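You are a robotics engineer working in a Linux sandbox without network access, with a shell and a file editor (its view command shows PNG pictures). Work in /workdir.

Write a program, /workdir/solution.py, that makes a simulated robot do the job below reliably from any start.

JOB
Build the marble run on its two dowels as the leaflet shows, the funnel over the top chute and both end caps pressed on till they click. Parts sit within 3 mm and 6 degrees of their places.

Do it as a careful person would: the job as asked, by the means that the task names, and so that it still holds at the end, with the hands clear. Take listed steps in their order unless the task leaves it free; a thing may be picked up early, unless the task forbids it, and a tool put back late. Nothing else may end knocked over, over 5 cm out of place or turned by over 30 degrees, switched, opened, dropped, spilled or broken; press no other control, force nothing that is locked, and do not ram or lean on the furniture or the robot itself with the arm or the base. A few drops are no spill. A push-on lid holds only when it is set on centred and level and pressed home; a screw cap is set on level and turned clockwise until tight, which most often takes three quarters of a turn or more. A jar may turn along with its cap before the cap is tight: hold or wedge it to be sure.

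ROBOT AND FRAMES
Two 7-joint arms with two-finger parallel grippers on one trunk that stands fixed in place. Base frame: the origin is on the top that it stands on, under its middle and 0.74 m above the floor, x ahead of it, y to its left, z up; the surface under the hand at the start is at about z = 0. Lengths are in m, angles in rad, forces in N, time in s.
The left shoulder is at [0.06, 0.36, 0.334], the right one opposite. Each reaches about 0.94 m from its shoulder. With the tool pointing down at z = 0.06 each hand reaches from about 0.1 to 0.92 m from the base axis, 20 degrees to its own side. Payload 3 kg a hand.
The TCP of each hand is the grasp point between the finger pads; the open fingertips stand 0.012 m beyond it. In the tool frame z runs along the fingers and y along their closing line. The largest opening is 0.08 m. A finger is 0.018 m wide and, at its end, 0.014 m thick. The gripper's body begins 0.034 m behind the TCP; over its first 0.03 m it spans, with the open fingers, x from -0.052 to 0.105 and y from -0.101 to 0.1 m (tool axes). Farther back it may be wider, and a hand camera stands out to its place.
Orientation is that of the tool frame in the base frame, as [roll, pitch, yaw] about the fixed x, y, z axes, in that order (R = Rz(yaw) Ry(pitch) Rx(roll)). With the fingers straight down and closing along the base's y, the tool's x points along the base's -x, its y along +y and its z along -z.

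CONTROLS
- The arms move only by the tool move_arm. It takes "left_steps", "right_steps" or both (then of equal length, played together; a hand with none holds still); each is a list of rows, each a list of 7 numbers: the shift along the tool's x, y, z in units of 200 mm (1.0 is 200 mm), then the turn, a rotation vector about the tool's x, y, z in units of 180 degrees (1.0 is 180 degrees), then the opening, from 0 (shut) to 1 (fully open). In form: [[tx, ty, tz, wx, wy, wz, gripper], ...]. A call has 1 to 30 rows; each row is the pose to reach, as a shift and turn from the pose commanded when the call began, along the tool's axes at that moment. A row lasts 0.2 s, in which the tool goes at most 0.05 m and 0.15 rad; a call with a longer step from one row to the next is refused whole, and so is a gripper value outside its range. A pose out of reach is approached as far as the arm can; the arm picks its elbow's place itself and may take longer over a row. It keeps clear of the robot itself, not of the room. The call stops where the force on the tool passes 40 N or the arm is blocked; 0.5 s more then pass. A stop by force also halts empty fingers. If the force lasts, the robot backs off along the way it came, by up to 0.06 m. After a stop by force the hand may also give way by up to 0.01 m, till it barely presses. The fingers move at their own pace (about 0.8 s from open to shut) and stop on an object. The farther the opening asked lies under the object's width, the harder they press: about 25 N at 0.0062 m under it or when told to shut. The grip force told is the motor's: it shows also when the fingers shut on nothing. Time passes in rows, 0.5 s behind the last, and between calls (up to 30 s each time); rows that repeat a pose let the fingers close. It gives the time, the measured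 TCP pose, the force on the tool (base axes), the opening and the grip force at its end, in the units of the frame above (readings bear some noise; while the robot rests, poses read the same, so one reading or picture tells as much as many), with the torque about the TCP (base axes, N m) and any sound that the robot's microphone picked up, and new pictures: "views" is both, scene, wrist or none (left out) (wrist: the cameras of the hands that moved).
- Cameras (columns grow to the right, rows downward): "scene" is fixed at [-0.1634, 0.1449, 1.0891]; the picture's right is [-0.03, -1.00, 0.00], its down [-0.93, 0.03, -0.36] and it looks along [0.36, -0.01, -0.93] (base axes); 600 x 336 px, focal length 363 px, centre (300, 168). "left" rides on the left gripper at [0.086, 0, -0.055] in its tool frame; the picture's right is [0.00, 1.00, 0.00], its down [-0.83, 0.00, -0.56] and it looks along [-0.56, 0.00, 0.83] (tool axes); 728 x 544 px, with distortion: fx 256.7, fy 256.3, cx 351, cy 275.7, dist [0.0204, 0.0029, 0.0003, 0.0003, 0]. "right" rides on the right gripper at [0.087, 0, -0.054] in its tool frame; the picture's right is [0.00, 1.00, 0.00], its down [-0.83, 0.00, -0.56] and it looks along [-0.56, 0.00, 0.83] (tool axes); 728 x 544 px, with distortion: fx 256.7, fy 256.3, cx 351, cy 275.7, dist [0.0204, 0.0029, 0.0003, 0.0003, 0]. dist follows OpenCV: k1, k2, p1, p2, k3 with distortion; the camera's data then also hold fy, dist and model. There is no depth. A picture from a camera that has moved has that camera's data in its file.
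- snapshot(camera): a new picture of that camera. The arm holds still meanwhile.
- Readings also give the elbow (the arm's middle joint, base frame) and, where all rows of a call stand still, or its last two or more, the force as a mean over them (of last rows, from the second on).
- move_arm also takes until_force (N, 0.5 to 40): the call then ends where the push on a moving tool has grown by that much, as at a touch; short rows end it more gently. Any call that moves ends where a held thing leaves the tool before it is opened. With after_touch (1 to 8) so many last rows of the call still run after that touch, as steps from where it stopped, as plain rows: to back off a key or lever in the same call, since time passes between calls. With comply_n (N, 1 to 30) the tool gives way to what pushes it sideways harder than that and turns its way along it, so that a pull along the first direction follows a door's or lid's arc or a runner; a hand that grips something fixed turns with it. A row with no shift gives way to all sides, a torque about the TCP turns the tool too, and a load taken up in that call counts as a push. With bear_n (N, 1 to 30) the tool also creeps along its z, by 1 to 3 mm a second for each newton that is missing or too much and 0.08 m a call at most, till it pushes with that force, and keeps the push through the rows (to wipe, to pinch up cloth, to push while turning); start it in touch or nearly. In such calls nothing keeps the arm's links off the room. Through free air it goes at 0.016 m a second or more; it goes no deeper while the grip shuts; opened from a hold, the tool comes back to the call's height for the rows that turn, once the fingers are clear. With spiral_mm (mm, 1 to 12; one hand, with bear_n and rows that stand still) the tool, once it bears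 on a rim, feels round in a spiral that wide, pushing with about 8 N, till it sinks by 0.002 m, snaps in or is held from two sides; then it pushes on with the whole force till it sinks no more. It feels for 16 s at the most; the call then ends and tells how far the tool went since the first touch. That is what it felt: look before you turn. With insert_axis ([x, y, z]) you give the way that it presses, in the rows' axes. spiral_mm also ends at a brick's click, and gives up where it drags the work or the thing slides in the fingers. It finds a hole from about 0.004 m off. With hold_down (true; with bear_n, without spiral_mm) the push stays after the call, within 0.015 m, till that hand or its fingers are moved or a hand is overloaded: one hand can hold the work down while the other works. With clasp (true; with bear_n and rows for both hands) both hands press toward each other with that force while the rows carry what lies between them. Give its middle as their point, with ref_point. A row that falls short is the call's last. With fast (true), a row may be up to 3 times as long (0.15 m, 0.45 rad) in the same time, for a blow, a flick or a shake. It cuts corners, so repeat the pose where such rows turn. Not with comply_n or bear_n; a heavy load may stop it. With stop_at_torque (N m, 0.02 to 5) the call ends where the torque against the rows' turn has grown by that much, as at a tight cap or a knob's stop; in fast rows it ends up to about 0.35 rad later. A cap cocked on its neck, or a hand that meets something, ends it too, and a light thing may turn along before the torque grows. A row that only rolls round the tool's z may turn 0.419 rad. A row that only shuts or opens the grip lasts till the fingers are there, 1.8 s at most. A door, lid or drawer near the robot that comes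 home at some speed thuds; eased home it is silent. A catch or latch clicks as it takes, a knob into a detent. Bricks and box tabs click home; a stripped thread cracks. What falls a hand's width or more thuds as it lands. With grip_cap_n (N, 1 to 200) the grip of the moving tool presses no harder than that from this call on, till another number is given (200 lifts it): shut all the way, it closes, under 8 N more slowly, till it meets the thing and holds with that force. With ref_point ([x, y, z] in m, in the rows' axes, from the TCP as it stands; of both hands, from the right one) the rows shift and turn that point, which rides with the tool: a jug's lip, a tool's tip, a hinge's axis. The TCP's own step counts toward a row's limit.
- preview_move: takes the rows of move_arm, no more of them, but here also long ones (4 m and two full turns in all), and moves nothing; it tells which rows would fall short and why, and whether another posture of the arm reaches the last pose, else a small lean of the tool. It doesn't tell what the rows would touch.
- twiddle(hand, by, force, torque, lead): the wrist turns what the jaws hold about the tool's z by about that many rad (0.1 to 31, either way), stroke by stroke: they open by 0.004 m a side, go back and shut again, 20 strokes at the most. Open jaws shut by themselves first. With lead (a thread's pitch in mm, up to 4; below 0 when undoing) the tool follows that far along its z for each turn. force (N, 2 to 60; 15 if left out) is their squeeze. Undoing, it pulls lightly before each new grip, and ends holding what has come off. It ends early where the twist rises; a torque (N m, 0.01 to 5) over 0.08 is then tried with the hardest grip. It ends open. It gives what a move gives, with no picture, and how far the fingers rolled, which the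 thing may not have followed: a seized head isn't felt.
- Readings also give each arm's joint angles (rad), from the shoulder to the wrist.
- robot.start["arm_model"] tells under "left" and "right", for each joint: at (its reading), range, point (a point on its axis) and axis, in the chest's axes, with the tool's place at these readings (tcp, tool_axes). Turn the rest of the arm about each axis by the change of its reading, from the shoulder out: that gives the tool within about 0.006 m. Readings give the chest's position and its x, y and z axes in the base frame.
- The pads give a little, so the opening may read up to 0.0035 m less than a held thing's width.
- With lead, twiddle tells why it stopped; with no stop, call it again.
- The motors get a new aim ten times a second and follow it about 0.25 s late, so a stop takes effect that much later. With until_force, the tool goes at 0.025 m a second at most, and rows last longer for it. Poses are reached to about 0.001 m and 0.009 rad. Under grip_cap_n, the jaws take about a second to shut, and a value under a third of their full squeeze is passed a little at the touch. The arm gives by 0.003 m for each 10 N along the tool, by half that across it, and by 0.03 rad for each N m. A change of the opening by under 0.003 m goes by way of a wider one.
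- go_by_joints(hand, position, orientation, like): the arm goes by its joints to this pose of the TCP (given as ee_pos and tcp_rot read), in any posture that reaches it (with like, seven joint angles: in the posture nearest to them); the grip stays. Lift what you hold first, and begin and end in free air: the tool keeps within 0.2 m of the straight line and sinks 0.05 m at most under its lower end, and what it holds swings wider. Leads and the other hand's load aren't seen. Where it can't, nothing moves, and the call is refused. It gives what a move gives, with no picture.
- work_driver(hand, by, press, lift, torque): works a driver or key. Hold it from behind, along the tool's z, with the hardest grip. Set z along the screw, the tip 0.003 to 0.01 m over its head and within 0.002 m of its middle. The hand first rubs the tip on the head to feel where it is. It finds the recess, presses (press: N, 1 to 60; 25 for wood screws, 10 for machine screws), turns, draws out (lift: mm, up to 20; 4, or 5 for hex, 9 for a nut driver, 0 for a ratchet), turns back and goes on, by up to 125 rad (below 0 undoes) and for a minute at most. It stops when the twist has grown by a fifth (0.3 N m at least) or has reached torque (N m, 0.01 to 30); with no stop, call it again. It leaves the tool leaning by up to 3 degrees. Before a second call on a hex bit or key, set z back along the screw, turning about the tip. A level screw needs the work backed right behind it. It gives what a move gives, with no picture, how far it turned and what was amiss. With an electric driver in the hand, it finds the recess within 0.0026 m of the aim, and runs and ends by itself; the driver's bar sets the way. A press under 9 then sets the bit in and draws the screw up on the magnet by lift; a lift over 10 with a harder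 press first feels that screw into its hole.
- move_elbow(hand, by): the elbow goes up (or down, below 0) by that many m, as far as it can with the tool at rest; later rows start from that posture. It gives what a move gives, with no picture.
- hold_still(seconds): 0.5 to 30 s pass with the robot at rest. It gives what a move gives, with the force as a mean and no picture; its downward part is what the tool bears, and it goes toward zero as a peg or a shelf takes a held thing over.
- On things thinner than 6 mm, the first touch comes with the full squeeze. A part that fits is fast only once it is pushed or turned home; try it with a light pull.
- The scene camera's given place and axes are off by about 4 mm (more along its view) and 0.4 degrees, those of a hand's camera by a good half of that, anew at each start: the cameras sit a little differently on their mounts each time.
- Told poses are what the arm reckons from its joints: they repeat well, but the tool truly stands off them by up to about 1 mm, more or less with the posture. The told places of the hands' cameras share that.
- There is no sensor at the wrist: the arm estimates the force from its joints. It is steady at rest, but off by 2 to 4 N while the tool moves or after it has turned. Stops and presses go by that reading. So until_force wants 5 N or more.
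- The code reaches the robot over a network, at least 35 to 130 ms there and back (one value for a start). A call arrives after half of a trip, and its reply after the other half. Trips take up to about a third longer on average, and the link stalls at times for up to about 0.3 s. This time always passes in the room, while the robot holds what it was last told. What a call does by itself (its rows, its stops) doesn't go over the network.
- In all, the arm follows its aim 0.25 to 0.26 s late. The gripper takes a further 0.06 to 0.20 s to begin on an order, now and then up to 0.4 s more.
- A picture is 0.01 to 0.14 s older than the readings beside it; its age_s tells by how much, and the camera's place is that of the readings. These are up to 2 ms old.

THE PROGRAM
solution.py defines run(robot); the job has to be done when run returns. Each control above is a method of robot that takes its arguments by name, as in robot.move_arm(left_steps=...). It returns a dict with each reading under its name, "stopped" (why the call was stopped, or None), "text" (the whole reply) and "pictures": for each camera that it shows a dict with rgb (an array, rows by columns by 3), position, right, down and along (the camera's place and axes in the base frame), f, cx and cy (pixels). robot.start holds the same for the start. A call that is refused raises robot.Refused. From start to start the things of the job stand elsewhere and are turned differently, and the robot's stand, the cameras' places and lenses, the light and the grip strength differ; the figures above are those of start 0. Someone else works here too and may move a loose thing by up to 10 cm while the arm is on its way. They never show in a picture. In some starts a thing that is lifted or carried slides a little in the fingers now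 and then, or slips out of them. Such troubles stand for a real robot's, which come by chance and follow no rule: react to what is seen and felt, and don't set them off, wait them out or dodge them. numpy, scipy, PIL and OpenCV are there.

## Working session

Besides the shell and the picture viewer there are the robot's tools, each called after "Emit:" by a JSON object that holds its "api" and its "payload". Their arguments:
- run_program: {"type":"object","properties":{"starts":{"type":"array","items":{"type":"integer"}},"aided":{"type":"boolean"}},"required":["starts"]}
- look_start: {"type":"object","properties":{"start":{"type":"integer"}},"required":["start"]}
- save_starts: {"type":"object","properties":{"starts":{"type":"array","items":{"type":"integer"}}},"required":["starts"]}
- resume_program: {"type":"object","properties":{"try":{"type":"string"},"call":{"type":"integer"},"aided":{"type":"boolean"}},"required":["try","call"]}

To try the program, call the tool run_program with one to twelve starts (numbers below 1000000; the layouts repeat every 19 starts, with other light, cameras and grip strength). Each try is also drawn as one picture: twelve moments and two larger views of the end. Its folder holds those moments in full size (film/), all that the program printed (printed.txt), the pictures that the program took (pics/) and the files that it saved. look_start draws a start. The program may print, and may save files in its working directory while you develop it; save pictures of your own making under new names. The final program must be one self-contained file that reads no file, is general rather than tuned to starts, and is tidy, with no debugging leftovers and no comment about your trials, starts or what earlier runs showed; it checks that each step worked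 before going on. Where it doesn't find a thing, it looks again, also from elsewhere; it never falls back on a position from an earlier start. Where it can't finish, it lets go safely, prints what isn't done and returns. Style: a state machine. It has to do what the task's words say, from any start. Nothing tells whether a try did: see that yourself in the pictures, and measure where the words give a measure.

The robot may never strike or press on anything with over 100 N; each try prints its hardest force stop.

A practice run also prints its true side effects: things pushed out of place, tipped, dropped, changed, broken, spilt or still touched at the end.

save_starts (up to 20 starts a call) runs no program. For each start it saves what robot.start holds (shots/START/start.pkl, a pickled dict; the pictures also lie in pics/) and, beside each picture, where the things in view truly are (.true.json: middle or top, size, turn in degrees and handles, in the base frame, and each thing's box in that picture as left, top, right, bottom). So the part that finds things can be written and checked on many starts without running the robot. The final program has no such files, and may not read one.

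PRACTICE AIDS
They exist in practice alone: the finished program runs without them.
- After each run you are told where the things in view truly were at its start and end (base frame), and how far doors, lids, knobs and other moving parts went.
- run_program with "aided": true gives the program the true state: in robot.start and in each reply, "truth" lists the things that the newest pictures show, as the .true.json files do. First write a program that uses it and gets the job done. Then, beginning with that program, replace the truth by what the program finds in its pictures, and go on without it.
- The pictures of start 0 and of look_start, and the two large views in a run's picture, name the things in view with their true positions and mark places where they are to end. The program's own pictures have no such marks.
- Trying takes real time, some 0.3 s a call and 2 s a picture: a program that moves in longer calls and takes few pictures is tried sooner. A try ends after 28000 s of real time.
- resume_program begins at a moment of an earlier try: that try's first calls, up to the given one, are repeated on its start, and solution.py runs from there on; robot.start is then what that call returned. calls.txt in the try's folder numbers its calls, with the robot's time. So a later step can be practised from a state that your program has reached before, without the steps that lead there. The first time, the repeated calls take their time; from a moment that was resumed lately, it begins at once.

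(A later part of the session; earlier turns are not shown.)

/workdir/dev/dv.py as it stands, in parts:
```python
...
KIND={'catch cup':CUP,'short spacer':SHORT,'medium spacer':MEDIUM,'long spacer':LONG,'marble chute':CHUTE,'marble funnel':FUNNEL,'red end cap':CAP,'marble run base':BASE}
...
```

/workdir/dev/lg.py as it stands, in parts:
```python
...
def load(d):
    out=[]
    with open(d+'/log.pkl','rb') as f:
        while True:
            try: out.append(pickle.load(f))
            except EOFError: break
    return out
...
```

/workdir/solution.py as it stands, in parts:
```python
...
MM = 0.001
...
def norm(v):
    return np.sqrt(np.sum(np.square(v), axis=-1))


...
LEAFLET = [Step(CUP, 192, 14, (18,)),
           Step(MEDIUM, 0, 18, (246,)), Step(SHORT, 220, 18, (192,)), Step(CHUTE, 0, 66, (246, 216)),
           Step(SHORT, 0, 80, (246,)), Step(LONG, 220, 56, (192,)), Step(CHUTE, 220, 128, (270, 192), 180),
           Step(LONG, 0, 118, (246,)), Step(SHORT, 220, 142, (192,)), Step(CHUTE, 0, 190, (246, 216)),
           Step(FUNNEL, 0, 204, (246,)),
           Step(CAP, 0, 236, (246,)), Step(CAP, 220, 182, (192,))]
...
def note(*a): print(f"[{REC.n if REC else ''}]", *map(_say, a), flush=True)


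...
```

```bash
cd /workdir/dev && cat src/90_machine.py
```

```text
# ------------------------------------------------------------------ the state machine

# From where each hand looks over the table: x, y (m), yaw and pitch (degrees).
LOOKOUTS = {"right": [(0.48, 0.06, 190, -15), (0.29, 0.10, 200, -25), (0.22, -0.05, 180, -20), (0.44, -0.06, 290, -10),
                      (0.31, -0.18, 250, -25), (0.44, -0.18, 170, -25), (0.50, -0.38, 180, -12), (0.37, -0.38, 150, -25)],
            "left": [(0.30, 0.66, 200, -25), (0.46, 0.63, 180, -20), (0.36, 0.50, 180, -28), (0.49, 0.40, 170, -15),
                     (0.47, 0.20, 120, -10), (0.37, 0.28, 70, -5), (0.29, 0.16, 180, -25)]}
HOVER = 22              # mm over its entry at which a part is sized up
LOW = 13 * MM
TIP_ZONE = box_skin((-7, -7, -20), (7, 7, 4), 14)
RETRY_SHIFTS = np.array([0 * X, 0 * X, X, -X, 0 * X, Y, -Y, 0 * X]) * 1.5 * MM
DETOUR, AWKWARD, HOPELESS = 4, 12, 40       # costs of plans
PATIENCE = 9            # troubles borne in one step


class Builder:
    """Each state is a method that returns the next state."""

    def __init__(self, robot):
        self.robot = robot
        self.arms = [Arm(robot, "left"), Arm(robot, "right")]
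        self.arm = self.base = self.clutter = self.plan = self.hold = self.first_sight = self.placed = None
        self.loose, self.doubted, self.first_views, self.first_stock = [], [], [], []
        self.final = self.offered = False
        self.done = self.surveys = self.setbacks = self.misses = 0

    @property
    def step(self):
        return LEAFLET[self.done]

    @property
    def stack(self):
        return built(self.base, self.done)

    def other(self, arm):
        return self.arms[arm is self.arms[0]]

    def relief(self, arm, without, done, loose):
        parts = [self.base, *built(self.base, done), *loose]
        return Relief(np.vstack([self.clutter, robot_points(tuple(self.arms), arm and self.other(arm)),
                                 *(part.skin for part in parts if part is not without)]), self.base)

    def begin(self):
        for self.arm in self.arms:       # back from under the window sill
            self.arm.move(shifted(self.arm.aim, min(SILL_ZONE - self.arm.aim[0, 3], 0) * X))
        return self.survey

    def engage(self, arm):
        """Make one arm the working one and get the other out of its way."""
        self.arm = self.other(arm)
        self.arm.park()
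        self.arm = arm

    def survey(self):
        views, shift = [], turn(2.4 * self.surveys * Z) @ X * [0.015, 0.04, 0] * (self.surveys > 0)
        self.surveys += 1
        for arm in sorted(self.arms, key=lambda arm: arm.parked):
            self.engage(arm)
            arm.opening = FULL_OPENING
            spots = [pose(shift + [x, y, TRAVEL_Z], tool_down(yaw * DEG, pitch * DEG))
                     for x, y, yaw, pitch in LOOKOUTS[arm.side]]
            own = []
            for spot in spots:
                with suppress(Trouble):     # the other pictures will do
                    own.append(arm.look(arm.sweep([spot]) if own else arm.way_to(spot)))
                arm.straighten()
            if self.base is None:
                calibrate(arm, own)
            views += own
        return self.take_stock(views)

    def find_base(self, views):
        def fitted(guess):
            return fit(guess, best_views(guess, views, 8), loose_leeway(guess), riders=built(guess, self.done))

        def sought(guess):
            return search(guess, best_views(guess, views, 8), leeway((12, 12, 0), (0, 0, 4)), built(guess, self.done), 400)

        guesses = guess_base(views) + [self.base] * bool(self.base)
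        base = best_of([Part(BASE, None), *map(fitted, guesses)])
        if base.score < SOUND:
            base = best_of([base, *map(fitted, map(sought, guesses))])
        if base.score: note("found", base)  # dev
        if base.score < FAIR:
            raise Trouble("the base is not to be seen")
        self.base = base

    def take_stock(self, views):
        self.find_base(views)
        if self.surveys == 1: self.done = max([0] + [n + 1 for n in range(11) if self.seated(n, views).score > 0.42])  # dev
        self.placed = self.seated(self.done, views)
        placed = self.offered and self.placed.score > FAIR
        note("seated", self.placed)  # dev
        stack, self.loose = built(self.base, self.done + placed), []
        for shape, count in Counter(step.shape for step in LEAFLET[len(stack):]).items():
            self.loose += find(shape, count, views, stack, self.trust)
        kit = [self.base, *stack, *self.loose]
        rest = [view.without(kit) for view in views]
        props = [end - 6 * MM * Z for part in self.loose if part.shape is CHUTE for end in part.hulls[:2]]
        self.clutter = np.vstack([apart_from(np.vstack([map_clutter(rest), map_boards(rest)]), kit),
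                                  *props, *map_leaflets(views)])
        for part in self.loose: note("found", part)  # dev
        if not self.first_views:
            self.first_views, self.first_stock = views, list(map(copy.copy, self.loose))
        return self.secure if placed else self.choose

    def trust(self, part):
        """A find counts for less if it has failed a closer look, or has shown from the first without passing for a part."""
        doubts = sum(alike(part, other) for other in self.doubted)
        if not any(overlap(part, other) for other in self.first_stock if other.shape is part.shape):
            doubts += 2 * (rated(part, best_views(part, self.first_views, 6), loose_leeway(part)).score > 0.7 * part.score)
        return 0.7 ** doubts

    def seated(self, number, views):
        """One step's part as the views show it at its place."""
        *below, part = built(self.base, number + 1)
        views, others = best_views(part, views, 8), [self.base, *below, *self.stack[number + 1:]]
        if part.shape is FUNNEL:        # it sags and may turn on its dowel
            part = replace(part, hinge=pose(15 * MM * Z)).nudged(np.r_[0, 0, 0, 2 * DEG * Y])
            return refound(part, views, leeway((0.5, 0.5, 1.5), (0.5, 1, 8)), others)
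        return rated(part, views, leeway((0.7, 0.7, 1.5), (0.3, 0.3, 0)), others)

    def around(self, part):
        """What may hide a part."""
        return [other for other in [MAST_PLATE, self.base, *self.stack, *self.loose] if other is not part]

    def direct(self, part, done, loose):
        """The best plan that takes a part straight to its place at some step, among some loose parts."""
        return cheapest(best_plan(arm, part, self.relief(arm, part, done, loose), goals_on_base(self.base, LEAFLET[done]))
                        for arm in self.arms)

    def detour(self, part, loose):
        """The best plan that sets a part down in the open; its cost counts the way on from there."""
        def prospect(moved):
            more_upright = moved.pose[2, 2] > part.pose[2, 2] + 0.5
            return min(self.direct(moved, self.turns_of(part)[0], others).cost, HOPELESS if more_upright else np.inf)

        others = [other for other in loose if other is not part]
        goals = goals_on_table(part.shape, self.relief(None, part, self.done, loose), prospect)
        return cheapest(best_plan(arm, part, self.relief(arm, part, self.done, loose), goals) for arm in self.arms)

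    def turns_of(self, part):
        """The steps still to come that can use a part."""
        return [number for number, step in enumerate(LEAFLET) if number >= self.done and step.shape is part.shape]

    def outlook(self, first, wanted):
        """What it will cost to use the other parts of a kind if one of them is used now."""
        others = [part for part in self.loose if part not in wanted]
        return min(sum(min(self.direct(part, number, [*order[count:], *others]).cost, HOPELESS)
                       for count, (part, number) in enumerate(zip(order, self.turns_of(first)[1:])))
                   for order in itertools.permutations(part for part in wanted if part is not first))

    def fetch_early(self):
        """A plan that brings out a part which the growing run would shut in."""
        for part in self.loose:
            if part.shape is not CHUTE:
                later = self.direct(part, self.turns_of(part)[0], []).cost
                plan = later > AWKWARD and self.detour(part, self.loose)
                if plan and plan.cost < later - DETOUR:
                    return plan

    def clear_way(self, wanted):
        """A plan that takes away a neighbour which is in the hand's way."""
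        wish = cheapest(self.direct(part, self.done, []) or self.detour(part, []) for part in wanted)
        if wish:
            hand = apply(wish.pick, np.vstack([HAND, fingers(wish.grasp.opening)]))
            return cheapest(self.detour(part, self.loose) for part in self.loose if part is not wish.part
                            and Relief(part.skin, self.base).clearance(hand, sideways=True) < 6 * MM)

    def choose(self):
        wanted = [part for part in self.loose if part.shape is self.step.shape]
        wanted = [part for part in wanted if part.score > FAIR] or wanted[:self.setbacks > 0]
        if not wanted:
            raise Trouble(f"no {self.step.shape.name} is to be seen")
        direct = min((self.direct(part, self.done, self.loose) for part in wanted),
                     key=lambda plan: plan.cost + (0.9 * self.outlook(plan.part, wanted) if plan else 0))
        plan = self.step.shape is CHUTE and self.fetch_early()
        if not plan and direct.cost > AWKWARD:
            plan = cheapest(self.detour(part, self.loose) for part in ([direct.part] if direct else wanted))
            plan = plan.cost < direct.cost - DETOUR and plan
        plan = plan or direct or self.clear_way(wanted)
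        if not plan and np.any(self.clutter[:, 2] < LOW):     # the fingers can feel their way among low things
            self.clutter = self.clutter[self.clutter[:, 2] >= LOW]
            return self.choose
        if not plan:
            self.doubted += [part for part in wanted if part.score < SOUND]
            raise Trouble(f"no way to take the {self.step.shape.name}")
        self.plan, self.final = plan, plan is direct
        note("STEP", self.done, "" if self.final else "DETOUR", self.plan)  # dev
        return self.approach

    def approach(self):
        plan, arm, part = self.plan, self.plan.arm, self.plan.part
        self.engage(arm)
        arm.opening = max(plan.grasp.opening + 20 * MM, 48 * MM)
        arm.travel(arm.way_to_aisle(), [arm.in_aisle(plan.pick)], [at_height(plan.pick, TRAVEL_Z)])
        if not arm.can_follow(arm.line(plan.pick, 0.025) + arm.line(arm.aim, 0.025, plan.pick)):
            arm.refused.append(plan.pick)
            raise Trouble(f"the {arm.side} arm can't get at the {part.shape.name} that way", self.choose)
        view = arm.look(arm.line(at_height(plan.pick, max(plan.pick[2, 3] + 0.05, 0.1))))
        expected = Part(part.shape, plan.source)
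        seen = best_of(refound(guess, [view], loose_leeway(expected, height=0.7), self.around(part))
                       for guess in [expected] + [expected.flipped] * int(part.shape is CUP and abs(part.pose[2, 2]) > 0.8))
        note("close", seen, (seen.middle - plan.part.middle) / MM)  # dev
        if seen.score < FAIR or not alike(seen, expected):
            self.doubted.append(part)
            raise Trouble(f"the {part.shape.name} is not where it was seen")
        change = seen.pose @ inverse(plan.source)
        plan.pick = at_height(pose(apply(change, plan.pick[:3, 3]), turn(rotvec(change[:3, :3]) * Z) @ plan.pick[:3, :3]),
                              plan.pick[2, 3])
        part.pose = plan.source = seen.pose
        return self.take

    def take(self):
        plan, arm, grasp = self.plan, self.arm, self.plan.grasp
        arm.opening = grasp.opening
        arm.move(shifted(plan.pick, 0.028 * Z), step=0.015, rest=3)
        short = arm.lower(plan.pick, 0.004)
        if short > 7 * MM:
            arm.refused.append(plan.pick)
            raise Trouble(f"the hand met something on its way to the {grasp.shape.name}")
        if short > 1.5 * MM:
            arm.move(shifted(plan.pick, (short + MM) * Z), rest=2)
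        note("at pick", (arm.pose - plan.pick)[:3, 3] / MM, arm.width / MM)  # dev
        arm.opening = 0
        view = arm.look()
        note("grip", arm.width / MM, arm.force)  # dev
        if not arm.holding or abs(arm.width - grasp.width + MM) > 3.5 * MM:
            raise Trouble(f"the fingers missed the {grasp.shape.name}")
        off = inverse(plan.source @ grasp.pose) @ arm.pose      # the pads centre and square the part
        part = pinched(grasp.shape, nudged(grasp.pose, np.r_[off[:3, 3] * [1, 0, 1], rotvec(off[:3, :3]) * Y]), view)
        note("pinched", part)  # dev
        self.hold, self.first_sight = replace(grasp, pose=inverse(part.pose) @ view.tool), (part, view)
        arm.move(shifted(arm.aim, 0.03 * Z), step=0.008)
        return self.carry if self.final else self.set_down

    def check_hold(self):
        if not self.arm.holding:
            raise Trouble(f"the {self.hold.shape.name} has slipped")

    def in_hand(self, view):
        """The held part as a picture shows it."""
        self.check_hold()
        part = followed(*self.first_sight, view)
        change = self.hold.pose @ inverse(view.tool) @ part.pose  # dev
        note("in hand", part, change[:3, 3] / MM, rotvec(change[:3, :3]) / DEG, self.arm.width / MM)  # dev
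        if part.score < SEEN:
            raise Trouble(f"the {part.shape.name} sits awry in the fingers", self.put_aside)
        self.hold = replace(self.hold, pose=inverse(part.pose) @ view.tool)
        return part

    def retarget(self, goals):
        """Change the goal if another suits the part much better as it sits in the fingers. Tells whether any does."""
        plan, arm = self.plan, self.arm
        (ends, costs, twists), = rate_goals(arm, [self.hold], self.relief(arm, plan.part, self.done, self.loose), goals)
        costs += 0.3 * np.abs(twists - arm.chain.twist(arm.aim)) + DETOUR * (np.abs(ends - plan.goal).max((1, 2)) > 0.05)
        note("retarget", costs.min(initial=np.inf))  # dev
        if costs.min(initial=np.inf) == np.inf:
            return False
        plan.goal = ends[costs.argmin()]
        return True

    def put_aside(self):
        """Free the hand at the nearest good place."""
        plan, self.final = self.plan, False
        relief = self.relief(None, plan.part, self.done, self.loose)
        plan.goals = goals_on_table(plan.part.shape, relief, lambda part: 5 * (1 - part.pose[2, 2]))
        if not self.retarget(plan.goals):
            plan.goal = plan.pick @ inverse(self.hold.pose)
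        self.lay_down()
        return self.survey

    def set_down(self):
        plan, arm = self.plan, self.arm
        self.in_hand(arm.look(arm.way_to(at_height(plan.goal @ self.hold.pose, TRAVEL_Z))))
        if not self.retarget(plan.goals):
            return self.put_aside
        part = settled(Part(plan.part.shape, plan.goal))
        view = self.lay_down()
        part = refound(part, [view], loose_leeway(part, height=0.7), self.around(plan.part))
        note("set down", part)  # dev
        if part.score < SOUND:
            return self.survey
        self.loose[self.loose.index(plan.part)] = part
        return self.choose

    def lay_down(self):
        """Leave the held part at its goal on the table. Gives a picture from just above it."""
        arm, down = self.arm, self.plan.goal @ self.hold.pose
        arm.follow(arm.way_to(shifted(down, 0.03 * Z)))
        self.check_hold()
        arm.lower(down, 0.003)
        self.let_go()
        return arm.look(arm.line(shifted(arm.aim, 0.07 * Z), 0.015))

    def let_go(self):
        grasp = self.plan.grasp
        self.arm.grip(grasp.opening + max(self.arm.width - grasp.width, 0))
        self.hold = None

    def tool_at(self, height):
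        """The tool's pose that has the held part over its place at a height."""
        place = shifted(self.base.pose @ self.step.at(height), RETRY_SHIFTS[self.misses % len(RETRY_SHIFTS)])
        if self.step.shape.round:
            place = pose(place[:3, 3], self.plan.goal[:3, :3])
        return place @ self.hold.pose

    def vantages(self, over):
        """Two poses near the one over the part's place that together show best where the dowels' tips are."""
        if self.step.shape is CUP:
            return [over]
        arm, (part, view) = self.arm, self.first_sight
        poses = np.array([shifted(over, (x, y, 0.02)) for x, y in itertools.product(np.linspace(-0.12, 0.12, 5), repeat=2)])
        costs = pose_costs(arm, poses, 0, self.relief(arm, self.plan.part, self.done, self.loose), 0)
        costs[np.abs(arm.chain.twist(poses) - arm.chain.twist(over)) > 1] = np.inf
        doubts = 0.02 * (costs + costs[:, None])
        for tip in apply(self.base.pose, self.step.tips):
            sights = apply(inverse(view.tool), view.camera[:3, 3]) @ poses[:, :3, :3].transpose(0, 2, 1) + poses[:, :3, 3] - tip
            shares = np.array([view.sees(apply(view.tool @ inverse(T), tip + TIP_ZONE), [part]).mean() for T in poses])
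            known = (np.eye(3) - np.einsum("ni,nj->nij", unit(sights), unit(sights))) \
                * (shares ** 3 / (0.2 + 2 * norm(sights)) ** 2)[:, None, None]
            doubts += np.trace(inverse(known + known[:, None] + np.diag([0.1, 0.1, 1]))[..., :2, :2], axis1=2, axis2=3)
        note("vantages", doubts.min(), (poses[list(np.unravel_index(doubts.argmin(), doubts.shape))] - over)[:, :2, 3].ravel() / MM)  # dev
        return poses[list(np.unravel_index(doubts.argmin(), doubts.shape))] if costs.min() < np.inf else [over]

    def carry(self):
        arm, step = self.arm, self.step
        over, self.offered = self.tool_at(step.entries[0] + HOVER), True
        views = [arm.look(arm.line(T) if count else arm.way_to(T)) for count, T in enumerate(self.vantages(over))]
        part = self.in_hand(views[-1])
        if not self.retarget(goals_on_base(self.base, step)):
            raise Trouble(f"the {step.shape.name} can't go to its place as it is held", self.put_aside)
        if np.abs(self.tool_at(step.entries[0] + HOVER) - over).max() > 0.2:
            raise Trouble(f"the {step.shape.name} has to come in another way", self.carry)
        tip = step.tips.mean(0)
        views = [view.without([Part(part.shape, view.tool @ inverse(self.hold.pose))]) for view in views]
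        base = refound(Part(BASE, at_height(self.base.pose, 0), hinge=pose(tip)), views,
                       leeway((3, 3, 0.2), (0.15, 0.15, 1)), self.stack)
        note("base", base, (base.pose - self.base.pose)[:3, 3] / MM)  # dev
        if base.score < FAIR:
            raise Trouble("the base is not where it was", self.put_aside)
        level = turn(heading(base.pose[:3, 0]) * Z)
        self.base = Part(BASE, pose(apply(base.pose, tip) - level @ tip, level))
        note("level", self.base)  # dev
        return self.insert

    def insert(self):
        arm, step = self.arm, self.step
        arm.move(self.tool_at(step.entries[0] + HOVER), rest=1)
        arm.sounds = ""
        for entry in step.entries:
            depth = min(7, entry - step.seat + 1)
            arm.move(self.tool_at(entry + 10), step=0.012)
            arm.move(self.tool_at(entry + 4), step=0.006, rest=3)
            short = arm.lower(self.tool_at(entry - depth), 0.0015)
            note("entry", short / MM, (arm.pose - arm.aim)[:3, 3] / MM, arm.force)  # dev
            if step.shape is CHUTE:     # it would sooner turn in the fingers than push back
                view = arm.look().without([Part(dowel_top(max(step.entries[0] - entry - 7, 1)), self.base.pose)])
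                short += abs(self.in_hand(view).pose[2, 0]) * SPAN / 2
            if short > 0.55 * depth * MM:
                raise Trouble(f"the {step.shape.name} did not go on")
        short = arm.lower(self.tool_at(step.release), 0.005)
        note("down", short / MM, (arm.pose - self.tool_at(step.release))[:3, 3] / MM, arm.force)  # dev
        if short > 4 * MM:
            raise Trouble(f"the {step.shape.name} stuck on its way down")
        self.let_go()
        return self.verify

    def verify(self):
        arm = self.arm
        for way, spot in ((arm.line, shifted(arm.aim, 0.04 * Z)), (arm.way_to, arm.in_aisle(arm.aim))):
            self.placed = self.seated(self.done, [arm.look(way(spot))])
            note("verify", self.placed)  # dev
            if self.placed.score > FAIR:
                return self.secure
        raise Trouble(f"the {self.step.shape.name} is not to be seen at its place")

    @property
    def skew(self):
        return heading(self.placed.pose[:3, 0] @ self.base.pose[:3, :3])

    def secure(self):
        if self.step.shape is FUNNEL and abs(self.skew) > (2 + self.setbacks / 3) * DEG:
            raise Trouble("the funnel is turned aside", self.align)
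        return self.press if self.step.shape is CAP else self.advance

    def align(self):
        """Turn the funnel on its dowel till it stands over the chute."""
        arm, grasp, axis = self.plan.arm, self.plan.grasp, pose(self.placed.pose[:3, 3])
        self.engage(arm)
        arm.opening = grasp.opening
        arm.follow(arm.way_to(shifted(self.placed.pose @ grasp.pose, 0.03 * Z)))
        arm.lower(self.placed.pose @ grasp.pose, 0.004)
        arm.grip(0)
        arm.move(axis @ pose(rotation=turn(-self.skew * Z)) @ inverse(axis) @ arm.aim, rest=2)
        self.let_go()
        return self.verify

    def advance(self):
        self.loose = [part for part in self.loose if part is not self.plan.part]
        self.done += 1
        self.setbacks, self.misses, self.offered = 0, 0, False
        for arm in self.arms:
            arm.sounds, arm.refused = "", []
        return self.choose if self.done < len(LEAFLET) else self.finish

    def press(self):
        """Push the cap home with the shut fingertips, which can't pull it off again."""
        arm = self.plan.arm
        self.engage(arm)
        home = apply(self.base.pose @ self.step.at(self.step.seat), (CAP.high[2] + FINGER[:, 2].max()) * Z)
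        over = arm.upright(home + 0.03 * Z, arm.chain.twist(self.plan.goal @ self.plan.grasp.pose))
        arm.opening = 0
        arm.follow(arm.way_to(over))
        for depth in range(-6, 24, 2):
            arm.move(pose(home - depth * MM * Z, over[:3, :3]), step=0.006 if depth < -4 else 0.001, rest=2)
            note("press", depth, (arm.pose[:3, 3] - home) / MM, arm.force)  # dev
            if arm.force[2] > (14 if arm.clicked else 30):
                break
        arm.move(over, step=0.005)
        arm.grip(FULL_OPENING / 2)
        if not arm.clicked:
            raise Trouble("the end cap did not click")
        return self.advance

    def recover(self):
        """Get clear after a trouble; then try again with what is held, or look round."""
        arm = self.arm
        arm.grip(arm.opening)       # shut fingers close on nothing if the part is gone
        if arm.opening == 0 and not (arm.holding and self.hold):
            self.let_go()
        arm.move(at_height(arm.aim, TRAVEL_Z), step=0.01 if self.hold else 0.02)
        arm.travel(arm.way_to_aisle())
        if not self.hold:
            return self.survey
        self.misses += self.final
        return self.carry if self.final and self.misses % 4 else self.put_aside

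    def finish(self):
        self.arm.park()
        print("The marble run is built.")

    def give_up(self):
        for act in [self.put_aside, self.let_go] * bool(self.hold) + [self.arm.park]:
            with suppress(Trouble, self.robot.Refused):
                act()
        print("Not done:", ", ".join(step.shape.name for step in LEAFLET[self.done:]))


def run(robot):
    builder = Builder(robot)
    state = builder.begin
    while state:
        try:
            state = state()
        except (Trouble, robot.Refused) as trouble:
            print("Trouble:", trouble.args[0])
            builder.setbacks += 1
            state = builder.give_up if builder.setbacks > PATIENCE else (*trouble.args[1:], builder.recover)[0]
```

```bash
cd /workdir/dev && cat build.sh exp.sh tr.sh seg.sh two.sh; echo ----; cat dv.py; echo ----; cat t36.py; echo ----; cat exp_drop2.py; for f in t31 t32 t33 t34 t35; do echo "== $f"; head -5 $f.py; done; ls /workdir
```

```text
#!/bin/sh
cd /workdir/dev; cat src/*.py notes.py rec.py > ../solution.py; python -m py_compile ../solution.py && echo built
#!/bin/sh
cd /workdir/dev; cat src/*.py $1 notes.py rec.py > ../solution.py; python -m py_compile ../solution.py && echo built
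#!/bin/bash
# tr.sh run-prefix [lines before] : troubles and outcome
for d in /workdir/runs/$1*; do echo "== $(basename $d)"; grep -v -E '^ *$|slid\?|\] found|every row|\] seated' $d/printed.txt | grep -E -B${2:-0} --no-group-separator "^Trouble|^Not done|^The marble|Error|^real" | cut -c1-${W:-170}; done
#!/bin/bash
# seg.sh rundir from to
grep -v -E '^ *$|slid\?|\] found|every row|\] seated|\] level|1.108\]$' /workdir/runs/$1/printed.txt | awk -v a=$2 -v b=$3 '{if (match($0,/^ *\[[0-9]+\]/)) {s=substr($0,RSTART,RLENGTH); gsub(/[^0-9]/,"",s); n=s+0} if(n>=a&&n<=b) print}' | sed 's/the force on the tool changed by as much as was asked.*/TOUCH/; s/; the commanded pose is now the measured one//' | cut -c1-${W:-200}
#!/bin/bash
export OMP_NUM_THREADS=1 OPENBLAS_NUM_THREADS=1; s=$1; shift; n=$(( ($#+1)/2 ))
(python $s "${@:1:$n}" > /tmp/o1 2>&1 & python $s "${@:$((n+1))}" > /tmp/o2 2>&1; wait); cat /tmp/o1 /tmp/o2
----
# dev helpers on top of the real code
import glob,pickle,time,os
_here=os.path.dirname(os.path.abspath(__file__))
for _f in sorted(glob.glob(_here+'/src/*.py')): exec(compile(open(_f).read(),_f,'exec'))
exec(open(_here+'/notes.py').read())
import lg
np.set_printoptions(precision=2,suppress=True,linewidth=200)
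class FakeArm(Arm):
    def __init__(s,side,start=None):
        s.side=side; s.mount=np.eye(4); s.reply=start
        if start: s.chain=Chain(start,side); s.aim=s.pose
def mkview(p,r,arm):
    arm.reply=r; return View(p,arm)
def load_views(d,first=1):
    P=lg.pics(d); st=P[0][3]; arms={s:FakeArm(s,st) for s in ('left','right')}; vs=[]; L=lg.load(d)
    for i,c,p,r in P:
        if i>=first and c!='scene':
            j=i
            while c+'_ee_pos' not in L[j][2]: j-=1
            v=mkview(lg.rgb(p),L[j][2],arms[c]); v.call=i; vs.append(v)
    return vs,arms,st
def show(v,parts,P=None,half=None,out=400,others=(),gain=1.3,draw=True):
    if P is None: P=parts[0].middle
    if half is None: half=norm(parts[0].shape.high-parts[0].shape.low)*0.6
    e=v.camera[:3,3]; z=P-e; dist=norm(z); z=z/dist; x=unit(np.cross(z,Z)); y=np.cross(z,x)
    g=(np.arange(out)+0.5)/out*2-1
    uv=v.project(P+half*(g[None,:,None]*x+g[:,None,None]*y)).astype(np.float32)
    im=np.clip(cv2.remap(v.rgb[:,:,::-1].copy(),uv,None,cv2.INTER_CUBIC)*gain,0,255).astype(np.uint8)
    for p in parts if draw else ():
        q=v.edges(p,others,np.eye(4))[:,:3]-e; s=dist/(q@z)
        for u,w in np.c_[(q@x*s/half+1)/2*out-.5,(q@y*s/half+1)/2*out-.5]:
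            if abs(u)<1e4 and abs(w)<1e4: cv2.circle(im,(int(round(u*16)),int(round(w*16))),16,(255,0,255) if p.shape.colour in('green','teal') else (0,255,0),-1,cv2.LINE_AA,4)
    return im
def grid(ims,n,name='/tmp/a.png'):
    ims=list(ims)
    while len(ims)%n: ims.append(ims[0]*0)
    cv2.imwrite(name,np.vstack([np.hstack(ims[k:k+n]) for k in range(0,len(ims),n)]))
def label(im,t):
    cv2.putText(im,t,(3,14),0,0.45,(0,0,0),3); cv2.putText(im,t,(3,14),0,0.45,(0,255,255),1); return im
def desc(p):
    e=Rotation.from_matrix(p.pose[:3,:3]).as_euler('xyz')/DEG
    return f"{p.shape.name:13s} {np.round(p.pose[:3,3]/MM,1)} {np.round(e,1)} {p.score:.2f}"
def views005():
    out=pickle.load(open(_here+'/../runs/005_start0/views.pkl','rb')); x=np.load(_here+'/fix005.npy'); a=FakeArm('right'); a.mount=nudged(np.eye(4),x[:6])
    vs=[mkview(r['pictures']['right'],r,a) for n,r in out]
    for v,e in zip(vs,x[6:].reshape(-1,6)): v.told=pose(v.told[:3,3]+e[:3],turn(e[3:])@v.told[:3,:3])
    return vs
def rundir(k): return glob.glob(f'{_here}/../runs/0[01][089]_start{k+19}')[0]
def truth_of(d):
    out={}
    for n,kw,r in lg.load(d):
        for t in r.get('truth') or []:
            if 'centre' in t: out.setdefault((t['name'],tuple(t['centre'])),t)
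    return list(out.values())
def layout(k):
    f=f'{_here}/layouts.pkl'
    if not os.path.exists(f):
        import json
        L=[]
        for j in range(19):
            T={(t['name'],tuple(t['centre'])):t for t in truth_of(rundir(j))}
            L.append(list(T.values()))
        pickle.dump(L,open(f,'wb'))
    return pickle.load(open(f,'rb'))[k%19]
KIND={'catch cup':CUP,'short spacer':SHORT,'medium spacer':MEDIUM,'long spacer':LONG,'marble chute':CHUTE,'marble funnel':FUNNEL,'red end cap':CAP,'marble run base':BASE}
def true_part(t):
    s=KIND[t['name']]; R=turn(t['yaw']*DEG*Z)@turn(t['tilt']*DEG*Y*(-1 if s is CHUTE else 1))
    return Part(s,pose(np.array(t['centre'])-R@s.middle,R))
def true_parts(k): return [true_part(t) for t in layout(k) if t['name'] in KIND]
def survey_views(k):
    vs,arms,st=load_views(rundir(k)); M=pickle.load(open(_here+'/mounts.pkl','rb'))
    for s,a in arms.items(): a.mount=M.get((k,s),np.eye(4))
    return vs,arms,st
def why(b,part=None):
    step=b.step; shape=step.shape
    for part in [part] if part else [p for p in b.loose if p.shape is shape]:
      for arm in b.arms:
        rel=b.relief(arm,part); turns=spins(15) if shape.round else [np.eye(4)]; o=''
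        for G,c in grasps(shape):
            P=[lifted_off(T,part) for s in turns for T in [part.pose@s@G] if T[2,2]<-.45 and abs(T[2,1])<.4]
            if not P: continue
            Q=b.base.pose@step.at(step.release)@np.array(turns)@G; op=grip_opening(shape)
            o+=f"\n  {tool_text(G)}: pick {pose_costs(arm,np.array(P),op,rel,0).min():.1f} ({max(rel.clearance(apply(T,HAND)) for T in P)*1000:.0f},{max(rel.clearance(apply(T,fingers(op)),0) for T in P)*1000:.0f}) place {pose_costs(arm,Q,op,rel,-.002).min():.1f} ({max(rel.clearance(apply(T,HAND)) for T in Q)*1000:.0f})"
        print(arm.side,desc(part),o)
def relief_pic(rel):
    H=rel.grown[::-1,::-1,0]; im=cv2.applyColorMap(np.clip(H*2000+10,0,255).astype(np.uint8),cv2.COLORMAP_TURBO); im[H==0]=0; return im
def sub(f,a,b):
    s=open(f).read(); assert s.count(a)==1,(f,a,s.count(a)); open(f,'w').write(s.replace(a,b,1))
SHAPES=[BASE,CHUTE,FUNNEL,CUP,CAP,SHORT,MEDIUM,LONG]
class R_: pass
def new_survey_dir(k):
    for d in sorted(glob.glob(f'{_here}/../runs/*_start*')):
        n,s=os.path.basename(d).split('_start')
        if int(n)>=12 and s.isdigit() and int(s)%19==k and len(glob.glob(d+'/pics/*.png'))>=18: return d
def offline(k,fresh=False):
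    """a Builder with the true parts of a layout and the mapped clutter"""
    f=f'{_here}/cache/clutter{k}.pkl'; os.makedirs(_here+'/cache',exist_ok=True); tp=true_parts(k)
    if fresh or not os.path.exists(f):
        vs,arms,st=any_survey(k)
        low=map_clutter(vs); leaf=np.vstack(map_leaflets(vs)); fun=find(FUNNEL,1,vs); st=dict(st); st['pictures']={}
        pickle.dump((low,leaf,st,[p.pose for p in fun]),open(f,'wb'))
    low,leaf,st,fun=pickle.load(open(f,'rb'))
    r=R_(); r.start=st; b=Builder(r); b.base=[p for p in tp if p.shape is BASE][0]; b.loose=[]
    for p in tp:
        if p.shape is FUNNEL and fun: p.pose=fun[0]
        if p.shape is not BASE and not any(norm(p.middle-o.middle)<.005 for o in b.loose): b.loose.append(p)
    b.clutter=np.vstack([apart_from(low,tp),leaf]); return b
def dir_survey(d):
    vs,arms,st=load_views(d); f=d+'/mounts.pkl'
    if not os.path.exists(f):
        for a in arms.values(): calibrate(a,[v for v in vs[:15] if v.arm is a])
        pickle.dump({s:a.mount for s,a in arms.items()},open(f,'wb'))
    for s,m in pickle.load(open(f,'rb')).items(): arms[s].mount=m; arms[s].grey=table_grey([v for v in vs[:15] if v.arm is arms[s]])
    return vs,arms,st
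def any_survey(k):
    d=new_survey_dir(k)
    if not d: return survey_views(k)
    vs,arms,st=dir_survey(d); return vs[:15],arms,st
def pic_at(d,call):
    for i,c,p,r in lg.pics(f'{_here}/../runs/{d}'):
        if i==call and c!='scene': return label(cv2.imread(p['file']),f'{d} {call}')
def view_at(d,call):
    d=f'{_here}/../runs/{d}'; L=lg.load(d); f=d+'/mounts2.pkl'; P=[x for x in lg.pics(d) if x[1]!='scene' and x[0]>0]; arms={s:FakeArm(s,L[0][2]) for s in('left','right')}
    if not os.path.exists(f):
        vs=[mkview(lg.rgb(p),r,arms[c]) for i,c,p,r in P[:15]]
        for a in arms.values(): calibrate(a,[v for v in vs if v.arm is a])
        pickle.dump({s:a.mount for s,a in arms.items()},open(f,'wb'))
    for s,m in pickle.load(open(f,'rb')).items(): arms[s].mount=m
    out=[]
    for i,c,p,r in P:
        if (i in call if hasattr(call,'__iter__') else i==call):
            v=mkview(lg.rgb(p),r,arms[c]); v.call=i; v.truth=[true_part(t) for t in r.get('truth') or [] if t['name'] in KIND]; out.append(v)
    return out if hasattr(call,'__iter__') else out[0]
def track(d,name,a,b):
    L=lg.load(f'{_here}/../runs/{d}')
    for i in range(a,b+1):
        n,kw,r=L[i]
        s='left' if 'left_steps' in kw else 'right'
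        if n!='move_arm': continue
        T=pose(r[s+'_ee_pos'],Rotation.from_euler('xyz',r[s+'_tcp_rot']).as_matrix()); c=[t for t in r.get('truth') or [] if name in t['name']]
        t=min(c,key=lambda t:norm(t['centre']-T[:3,3])) if c else None
        print(i,r['time_s'],np.round(T[:3,3]*1000,1),r[s+'_force'],'w',r[s+'_gripper_width'],r[s+'_gripper_force'],t and (np.round(np.array(t['centre'])*1000).tolist(),t['yaw'],t['tilt'],np.round(apply(inverse(T),t['centre'])*1000,1).tolist()),r.get('heard',''))
def explain(arm,T,op,rel):
    o=f'fing {rel.clearance(apply(T,fingers(op)),True)/MM:3.0f} hand {rel.clearance(apply(T,HAND))/MM:3.0f}'; q=None
    for share in (1,.6,.3,0):
        t=shifted(T,share*max(TRAVEL_Z-T[2,3],0)*Z); q,ok=arm.chain.solve(t[None],q); L=arm.chain.links(q)[0]
        fi=min(cdist(L[-6:],L[:8]).min()-0.05,cdist(apply(t,HAND[::30]),L[:8]).min())
        if share in (0,1): o+=f' | {"ok" if ok[0] else "NO"} {np.round(q[0],2)} self {fi/MM:.0f} link {rel.clearance((L[-8:,None]+LINK_SKIN).reshape(-1,3))/MM:.0f}'
    return o
def offline(k,fresh=False):
    """a Builder as it is after the first survey of a layout"""
    f=f'{_here}/cache/stock{k}.pkl'; r=R_()
    if fresh or not os.path.exists(f):
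        d=glob.glob(f'{_here}/../runs/01[78]_start{k+38}')[0]; vs,arms,st=dir_survey(d); st=dict(st); st['pictures']={}
        r.start=st; b=Builder(r); b.take_stock(vs[:15])
        pickle.dump((st,b.clutter,[(SHAPES.index(p.shape),p.pose,p.score) for p in [b.base,*b.loose]]),open(f,'wb'))
    r.start,clutter,parts=pickle.load(open(f,'rb')); b=Builder(r); b.clutter=clutter
    b.base,*b.loose=[Part(SHAPES[i],T,s) for i,T,s in parts]; return b
def inhand_set(run):
    for d,call,i,T,t,vd,mount in pickle.load(open(f'{_here}/cache/inhand{run}.pkl','rb')):
        v=View.__new__(View); v.__dict__.update(vd); v.arm=FakeArm('left'); v.arm.mount=mount; v.name=f'{d[9:]}:{call}'; v.clear[:]=0; v.mask_hand()
        yield v,Part(SHAPES[i],T),t
def cal_set():
    for f in sorted(glob.glob(_here+'/cache/cal_*.pkl')):
        for s,(m,mean,ds) in pickle.load(open(f,'rb')).items():
            a=FakeArm(s); vs=[]
            for d in ds:
                v=View.__new__(View); v.__dict__.update(d); v.arm=a; v.rgb=mean; vs.append(v)
            yield f.split('cal_')[1][:-4],a,vs,m
def survey_at(d,end,done,n=15):
    """a Builder and the views of the survey that ended at a call"""
    d=f'{_here}/../runs/{d}'; L=lg.load(d); P=[x for x in lg.pics(d) if x[1]!='scene' and x[0]>0]; r=R_(); r.start=L[0][2]; b=Builder(r); arms={a.side:a for a in b.arms}
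    f=d+'/mounts2.pkl'
    if not os.path.exists(f):
        vs=[mkview(lg.rgb(dict(p)),r,arms[c]) for i,c,p,r in P[:15]]
        for a in arms.values(): calibrate(a,[v for v in vs if v.arm is a])
        pickle.dump({s:a.mount for s,a in arms.items()},open(f,'wb'))
    for s,m in pickle.load(open(f,'rb')).items(): arms[s].mount=m
    vs=[]; T={}
    for i,c,p,r in [x for x in P if x[0]<=end][-n:]:
        v=mkview(lg.rgb(p),r,arms[c]); v.call=i; vs.append(v)
        for t in r.get('truth') or []:
            if t['name'] in KIND: T[t['name'],tuple(t['centre'])]=t
    b.truth=[dict(t,centre=np.array(t['centre'])) for t in T.values()]; b.n=end; b.done=done; b.surveys=2; globals()['REC']=b
    return b,vs

def _cal(d,P,arms):
    f=d+'/mounts3.pkl'
    if not os.path.exists(f):
        vs=[mkview(lg.rgb(dict(p)),r,arms[c]) for i,c,p,r in P[:15]]
        for a in arms.values(): calibrate(a,[v for v in vs if v.arm is a])
        pickle.dump({s:(a.mount,a.grey) for s,a in arms.items()},open(f,'wb'))
    for s,(m,g) in pickle.load(open(f,'rb')).items(): arms[s].mount=m; arms[s].grey=g
def view_at(d,call):
    d=f'{_here}/../runs/{d}'; L=lg.load(d); P=[x for x in lg.pics(d) if x[1]!='scene' and x[0]>0]; arms={s:FakeArm(s,L[0][2]) for s in('left','right')}
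    _cal(d,P,arms); out=[]
    for i,c,p,r in P:
        if (i in call if hasattr(call,'__iter__') else i==call):
            v=mkview(lg.rgb(p),r,arms[c]); v.call=i; v.truth=[true_part(t) for t in r.get('truth') or [] if t['name'] in KIND]; out.append(v)
    return out if hasattr(call,'__iter__') else out[0]
def survey_at(d,end=None,done=0,n=15):
    """a Builder and the views of the survey that ended at a call"""
    d=f'{_here}/../runs/{os.path.basename(d)}'; L=lg.load(d); P=[x for x in lg.pics(d) if x[1]!='scene' and x[0]>0]; r=R_(); r.start=L[0][2]; b=Builder(r); arms={a.side:a for a in b.arms}
    _cal(d,P,arms); end=end or P[14][0]
    vs=[]; T={}
    for i,c,p,r in [x for x in P if x[0]<=end][-n:]:
        v=mkview(lg.rgb(p),r,arms[c]); v.call=i; vs.append(v)
        for t in r.get('truth') or []:
            if 'centre' in t: T[t['name'],tuple(t['centre'])]=t
    b.things=[dict(t,centre=np.array(t['centre'])) for t in T.values()]; b.truth=[t for t in b.things if t['name'] in KIND]; b.n=end; b.done=done; b.surveys=2; globals()['REC']=b
    return b,vs

def offline(k,fresh=False):
    """a Builder as it is after the first survey of a layout"""
    f=f'{_here}/cache/stockB{k}.pkl'; r=R_()
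    if fresh or not os.path.exists(f):
        b,vs=survey_at(glob.glob(f'{_here}/../runs/01[78]_start{k+38}')[0]); st=dict(b.robot.start); st['pictures']={}
        b.take_stock(vs)
        pickle.dump((st,b.clutter,[(SHAPES.index(p.shape),p.pose,p.score) for p in [b.base,*b.loose]]),open(f,'wb'))
    r.start,clutter,parts=pickle.load(open(f,'rb')); b=Builder(r); b.clutter=clutter
    b.base,*b.loose=[Part(SHAPES[i],T,s) for i,T,s in parts]; return b
----
from dv import *
import re,sys
CASES={100:FUNNEL,101:FUNNEL,93:FUNNEL,95:FUNNEL,107:CAP,86:CAP,109:SHORT,79:LONG,84:CHUTE,85:CHUTE}
AT={100:(228,-95,20),101:(231,-118,21),93:(380,232,17),95:(363,99,206),107:(365,192,14),86:(361,-174,17),109:(470,82,9),79:(467,402,9),84:(442,178,25),85:(401,199,21)}
if __name__=='__main__':
  ims=[]
  for s,shape in CASES.items():
    d=f'024_start{s}'; txt=open(f'../runs/{d}/printed.txt').read(); c=int(re.findall(r'\[(\d+)\] found base',txt)[-1]); P=np.array(AT[s])*MM
    print(s,c,[l[l.index('found')+6:][:110] for l in txt.split('\n') if l.startswith(f'[{c}] found {shape.name}')])
    b,vs=survey_at(d,c); v=best_views(Part(CAP,pose(P)),vs,1)[0]
    ims.append(label(show(v,[],P,0.16 if shape is CHUTE else 0.1,350,draw=False,gain=1.1),str(s)))
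  grid(ims,4)
----


_old_carry = Builder.carry
def _carry(b):
    if not hasattr(b, 'rnd'):
        b.rnd = np.random.default_rng(int(abs(b.robot.start['pictures']['scene']['position'][0]) * 1e6))
        b.drops = set(b.rnd.permutation(13)[:3].tolist())
    if b.done not in b.drops: return _old_carry(b)
    b.drops.remove(b.done); arm = b.arm; b.offered = True
    path = arm.way_to(b.vantages(b.tool_at(b.step.entries[0] + HOVER))[0])
    cut = b.rnd.integers(2, len(path))
    if cut > 6: arm.follow(path[:cut - 6])
    rows = arm.rows(path[max(cut - 6, 0):cut])[arm.side + '_steps']; arm.opening = b.plan.grasp.opening
    rows += arm.rows(path[cut:cut + 3] + [path[min(cut + 2, len(path) - 1)]] * 3)[arm.side + '_steps']
    arm.reply = b.robot.move_arm(**{arm.side + '_steps': rows}, views='none')
    arm.aim = arm.pose if arm.reply['stopped'] or 'out of reach' in arm.reply['text'] else path[min(cut + 2, len(path) - 1)]
    arm.opening = 0
    raise Trouble(f"DROP {b.done} {b.plan.part.shape.name} {arm.aim[:3, 3] / MM}")
Builder.carry = _carry
== t31
from dv import *
import re,sys
for d in sorted(glob.glob('../runs/019*')):
    txt=open(d+'/printed.txt').read()
    m=re.search(r'\[(\d+)\] verify funnel',txt)
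== t32
from dv import *
import sys
for d in sys.argv[1:]:
    b,vs=survey_at(d); b.done=10*('021' in d); b.find_base(vs)
== t33
from dv import *
for s,a,b in ((81,98,102),(82,189,193),(90,291,296),(90,333,338),(96,99,104)):
    print(s); track(f'023_start{s}','marble chute',a,b)
== t34
from dv import *
import sys
for d in sys.argv[1:]:
    b,vs=survey_at(d); o=d[-11:]
    for arm in b.arms:
== t35
from dv import *
import re,sys
note=lambda *a:None
import dv; dv.note=note
def part_of(shape,m):
__pycache__
dev
pics
runs
shots
solution.py
start0
```

```bash
cd /workdir/dev && cat notes.py rec.py; cat lg.py | head -40; cat t30.py; df -h /workdir | tail -1
```

```text
# ---- development notes
_KIND = {'catch cup': CUP, 'short spacer': SHORT, 'medium spacer': MEDIUM, 'long spacer': LONG, 'marble chute': CHUTE, 'marble funnel': FUNNEL, 'red end cap': CAP, 'marble run base': BASE}
REC = None
def tool_text(T):
    yaw = heading(T[:3, 1]) + np.pi / 2
    return f"{np.round(T[:3, 3] / MM).astype(int)} yaw {yaw / DEG % 360:.0f} pitch {-rotvec(tool_down(yaw).T @ T[:3, :3])[1] / DEG:.0f}"
def _say(a):
    if isinstance(a, Part):
        e = Rotation.from_matrix(a.pose[:3, :3]).as_euler('xyz') / DEG
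        s = f"{a.shape.name} {np.round(a.middle / MM, 1)} {np.round(e, 1)} sc {a.score:.2f}"
        T = [t for t in (REC and REC.truth or []) if _KIND.get(t['name']) is a.shape]
        if T:
            t = min(T, key=lambda t: norm(t['centre'] - a.middle)); s += f" <err {np.round((a.middle - t['centre']) / MM, 1)} y{t['yaw']:.0f} t{t['tilt']}>"
        return s
    if isinstance(a, Plan):
        return f"{a.arm.side} {a.part.shape.name} cost {a.cost:.1f} w{a.grasp.width / MM:.0f} pick {tool_text(a.pick)} grasp {tool_text(inverse(a.source) @ a.pick)} to {tool_text(a.goal @ inverse(a.source) @ a.pick)}"
    return f"{a:.2f}" if isinstance(a, float) else str(a)
def note(*a): print(f"[{REC.n if REC else ''}]", *map(_say, a), flush=True)


# ---- development recorder
import pickle as _pk, time as _time
class _Rec:
    def __init__(s, r):
        s._r = r; s.start = r.start; s.Refused = r.Refused; s._f = open('log.pkl', 'wb'); s.n = 0
        s._put('start', {}, r.start); s.truth = r.start.get('truth')
    def _put(s, name, kw, rep):
        d = dict(rep); d['pictures'] = {k: {a: b for a, b in v.items() if a != 'rgb'} for k, v in rep.get('pictures', {}).items()}
        _pk.dump((name, kw, d), s._f); s._f.flush()
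    def __getattr__(s, name):
        def call(**kw):
            s.n += 1
            try: rep = getattr(s._r, name)(**kw)
            except s._r.Refused as e:
                s._put(name, kw, {'refused': str(e)}); print(f'  [{s.n}] REFUSED', name, e); raise
            s._put(name, kw, rep); s.truth = rep.get('truth') or s.truth
            extra = [l for l in rep['text'].split('\n') if not l.startswith(('left_', 'right_', 'chest', 'time_s', 'left joints', 'right joints', 'stops so far', 'taken'))]
            if extra: print(f'  [{s.n}]', name, ' | '.join(extra)[:260])
            return rep
        return call
_run = run
def run(robot):
    global REC
    np.set_printoptions(precision=1, suppress=True, linewidth=200)
    REC = _Rec(robot); t = _time.time()
    try: _run(REC)
    except Exception:
        import traceback, sys; traceback.print_exc(limit=-3, file=sys.stdout)
    finally:
        print('real', round(_time.time() - t), 'cpu', round(_time.process_time())); print(' ' * 2500)
import pickle
def load(d):
    out=[]
    with open(d+'/log.pkl','rb') as f:
        while True:
            try: out.append(pickle.load(f))
            except EOFError: break
    return out
import glob,cv2
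def pics(d):
    """list of (call index, camera, picture dict with rgb, reply)"""
    L=load(d); files={c:sorted(glob.glob(f'{d}/pics/*_{c}.png'),key=lambda p:int(p.split('/')[-1].split('_')[0])) for c in ('left','right','scene')}; out=[]
    for i,(n,kw,r) in enumerate(L):
        for c,p in r.get('pictures',{}).items():
            p=dict(p); p['file']=files[c].pop(0); out.append((i,c,p,r))
    return out
def rgb(p):
    p['rgb']=cv2.imread(p['file'])[:,:,::-1].copy(); return p
# find() on recorded surveys; FULL=1 asks for one part more than there is
from dv import *
import sys
S=pickle.load(open('cache/drops.pkl','rb'))
def tilt(p): return np.arccos(np.clip(p.pose[2,2],-1,1))/DEG
only=os.environ.get('SH'); full=int(os.environ.get('FULL',0))
for i in sys.argv[1:]:
    d,e,k=S[int(i)] if i.isdigit() else (os.path.basename(i),None,0); b,vs=survey_at(d,e,k); base=[true_part(t) for t in b.truth if 'base' in t['name']][0]; stack=built(base,k)
    if e: b0,b.first_views=survey_at(d); b.first_stock=[true_part(t) for t in b0.truth]
    o=f'{i[-2:]} {d[-2:]}:{e}'; t0=time.time()
    for shape in SHAPES[1:]:
        if only and shape.name[:2] not in only.split(','): continue
        T=[]
        for t in b.truth:
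            if KIND[t['name']] is shape and all(norm(t['centre']-p.middle)>.006 for p in stack) and all(norm(t['centre']-u['centre'])>.004 for u in T): T.append(t)
        if not T: continue
        F=find(shape,len(T)+2*full,vs,stack,b.trust); o+=f' |{shape.name[:2]}'
        for t in T:
            m=[p for p in F if norm(p.middle-t['centre'])<(.02 if shape is FUNNEL else .012)]
            if m:
                p=m[0]; F.remove(p); dt=tilt(p)-t['tilt']
                if shape in SPACERS: dt=min(dt,180-tilt(p)-t['tilt'],key=abs)
                err=norm(p.middle-t['centre'])/MM
                o+=f" {p.score*100:.0f}"+(f"(t{t['tilt']} e{err:.0f} d{dt:.0f})!!" if abs(dt)>7 or err>3 else '')
            else: o+=f" MISSED t{t['tilt']} {t['centre']*1000}"
        o+=''.join(f' F{p.score*100:.0f}'+(str(np.round(p.middle/MM).astype(int)) if p.score>.35 else '') for p in F[:1])
    print(o,f'{time.time()-t0:.0f}s',flush=True)
/dev/vda        252G  6.6G   75G   9% /
```

```bash
cd /workdir/dev && cat > final.sh <<'E'
#!/bin/sh
cd /workdir/dev; python - <<'P'
import glob,re
t='\n\n\n'.join(open(f).read().strip('\n') for f in sorted(glob.glob('src/*.py')))+'\n'
t=''.join(l for l in t.splitlines(True) if not l.rstrip().endswith('# dev'))
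open('../solution.py','w').write(t)
P
python -m py_compile ../solution.py && wc -l ../solution.py; grep -n "note(" ../solution.py
E
chmod +x final.sh; cat > t37.py <<'E'
from dv import *
import re
n=0
for d in sorted(glob.glob('../runs/0*_start*')):
    if not os.path.exists(d+'/log.pkl') or int(d.split('/')[-1][:3])<12: continue
    txt=open(d+'/printed.txt').read(); n+=1
    if 'left the tool' not in txt and 'has slipped' not in txt: continue
    L=lg.load(d)
    for i,(nm,kw,r) in enumerate(L):
        if 'left the tool' in (r.get('stopped') or ''):
            s='left' if 'left_steps' in kw else 'right'
            st=[m for m in re.findall(r'\[(\d+)\] STEP (\d+)',txt) if int(m[0])<=i]
            nm=LEAFLET[int(st[-1][1])].shape if st else None
            after={}
            for _,_,q in L[i+1:i+25]:
                for t in q.get('truth') or []:
                    if KIND.get(t['name']) is nm: after[tuple(t['centre'])]=t
            P=np.array(r[s+'_ee_pos']); t=min(after.values(),key=lambda t:norm((t['centre']-P)[:2])) if after else None
            print(d[8:],i,nm and nm.name,st[-1][1] if st else '',np.round(P/MM).astype(int),t and (np.round(np.array(t['centre'])/MM).astype(int),t['tilt']),'built' if 'is built' in txt else 'FAIL')
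print(n)
E
python t37.py
```

```text
012_start21 37 cup 0 [366 -36 330] None FAIL
017_start46 357 end cap 12 [426 -81 340] (array([434,  15,   7]), 180) FAIL
019_start72 43 cup 0 [364 -36 258] (array([406,  22,  27]), 0) FAIL
020_start77 114 chute 3 [196 -54 143] (array([196, -16,  13]), 7) FAIL
023_start81 100 chute 3 [324 234  78] (array([364, 235,  34]), 0) built
023_start82 191 chute 6 [360 235 340] (array([345, 264,  18]), 9) built
023_start90 293 chute 9 [343 280 340] (array([336, 297,  34]), 0) built
023_start90 335 chute 9 [360 189 340] (array([379, 254,  38]), 5) built
023_start96 101 chute 3 [345 285 341] (array([298, 302,  24]), 9) built
024_start109 44 cup 0 [367 -85 340] (array([366, -36,  27]), 0) FAIL
024_start93 256 chute 6 [320 364 322] (array([326, 366,  38]), 2) FAIL
77
```

```bash
cd /workdir/dev && ./final.sh; cp -r src src_v6; python t36.py 2>&1 | cut -c1-220
```

```text
1920 ../solution.py
100 661 ['funnel [227.4 -96.1  19.1] [ 89.8 -18.6 123.3] sc 0.47 <err [-0.6 -1.1 -0.9] y123 t90>']
101 615 ['funnel [ 230.9 -118.    20.8] [ -80.1  -16.5 -161. ] sc 0.57 <err [-0.1 -0.  -0.2] y-161 t81>']
93 637 ['funnel [380.5 231.7  16.6] [ -62.2   11.9 -106.7] sc 0.51 <err [ 0.5 -0.3 -0.4] y-107 t63>']
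95 602 ['funnel [362.7  99.5 207.3] [ -46.1   10.2 -106.7] sc 0.58 <err [-0.3  0.5  1.3] y-107 t47>']
107 721 ['end cap [365.4 192.8  16.3] [ -5.9  34.9 -90.1] sc 0.27 <err [0.4 0.8 2.3] y13 t86>']
86 740 ['end cap [ 567.1 -474.5   54.4] [-173.5   77.4   48.4] sc 0.20 <err [ 206.1 -300.5   37.4] y-67 t180>']
109 696 ['short spacer [470.1  82.4   9.6] [-0.3 89.9 95. ] sc 0.52 <err [0.1 0.4 0.6] y6 t90>']
79 735 ['long spacer [ 301.5 -454.7   14. ] [ 98.2  88.2 -81.5] sc 0.37 <err [ -63.5 -689.7  -78. ] y135 t0>']
84 564 ['chute [441.6 177.   26.7] [-82.3   1.2 127. ] sc 0.65 <err [-0.4 -1.   1.7] y127 t87>']
85 598 ['chute [400.7 198.8  21.3] [-38.7  -3.6 -59.2] sc 0.58 <err [-0.3 -0.2  0.3] y-59 t39>']
```

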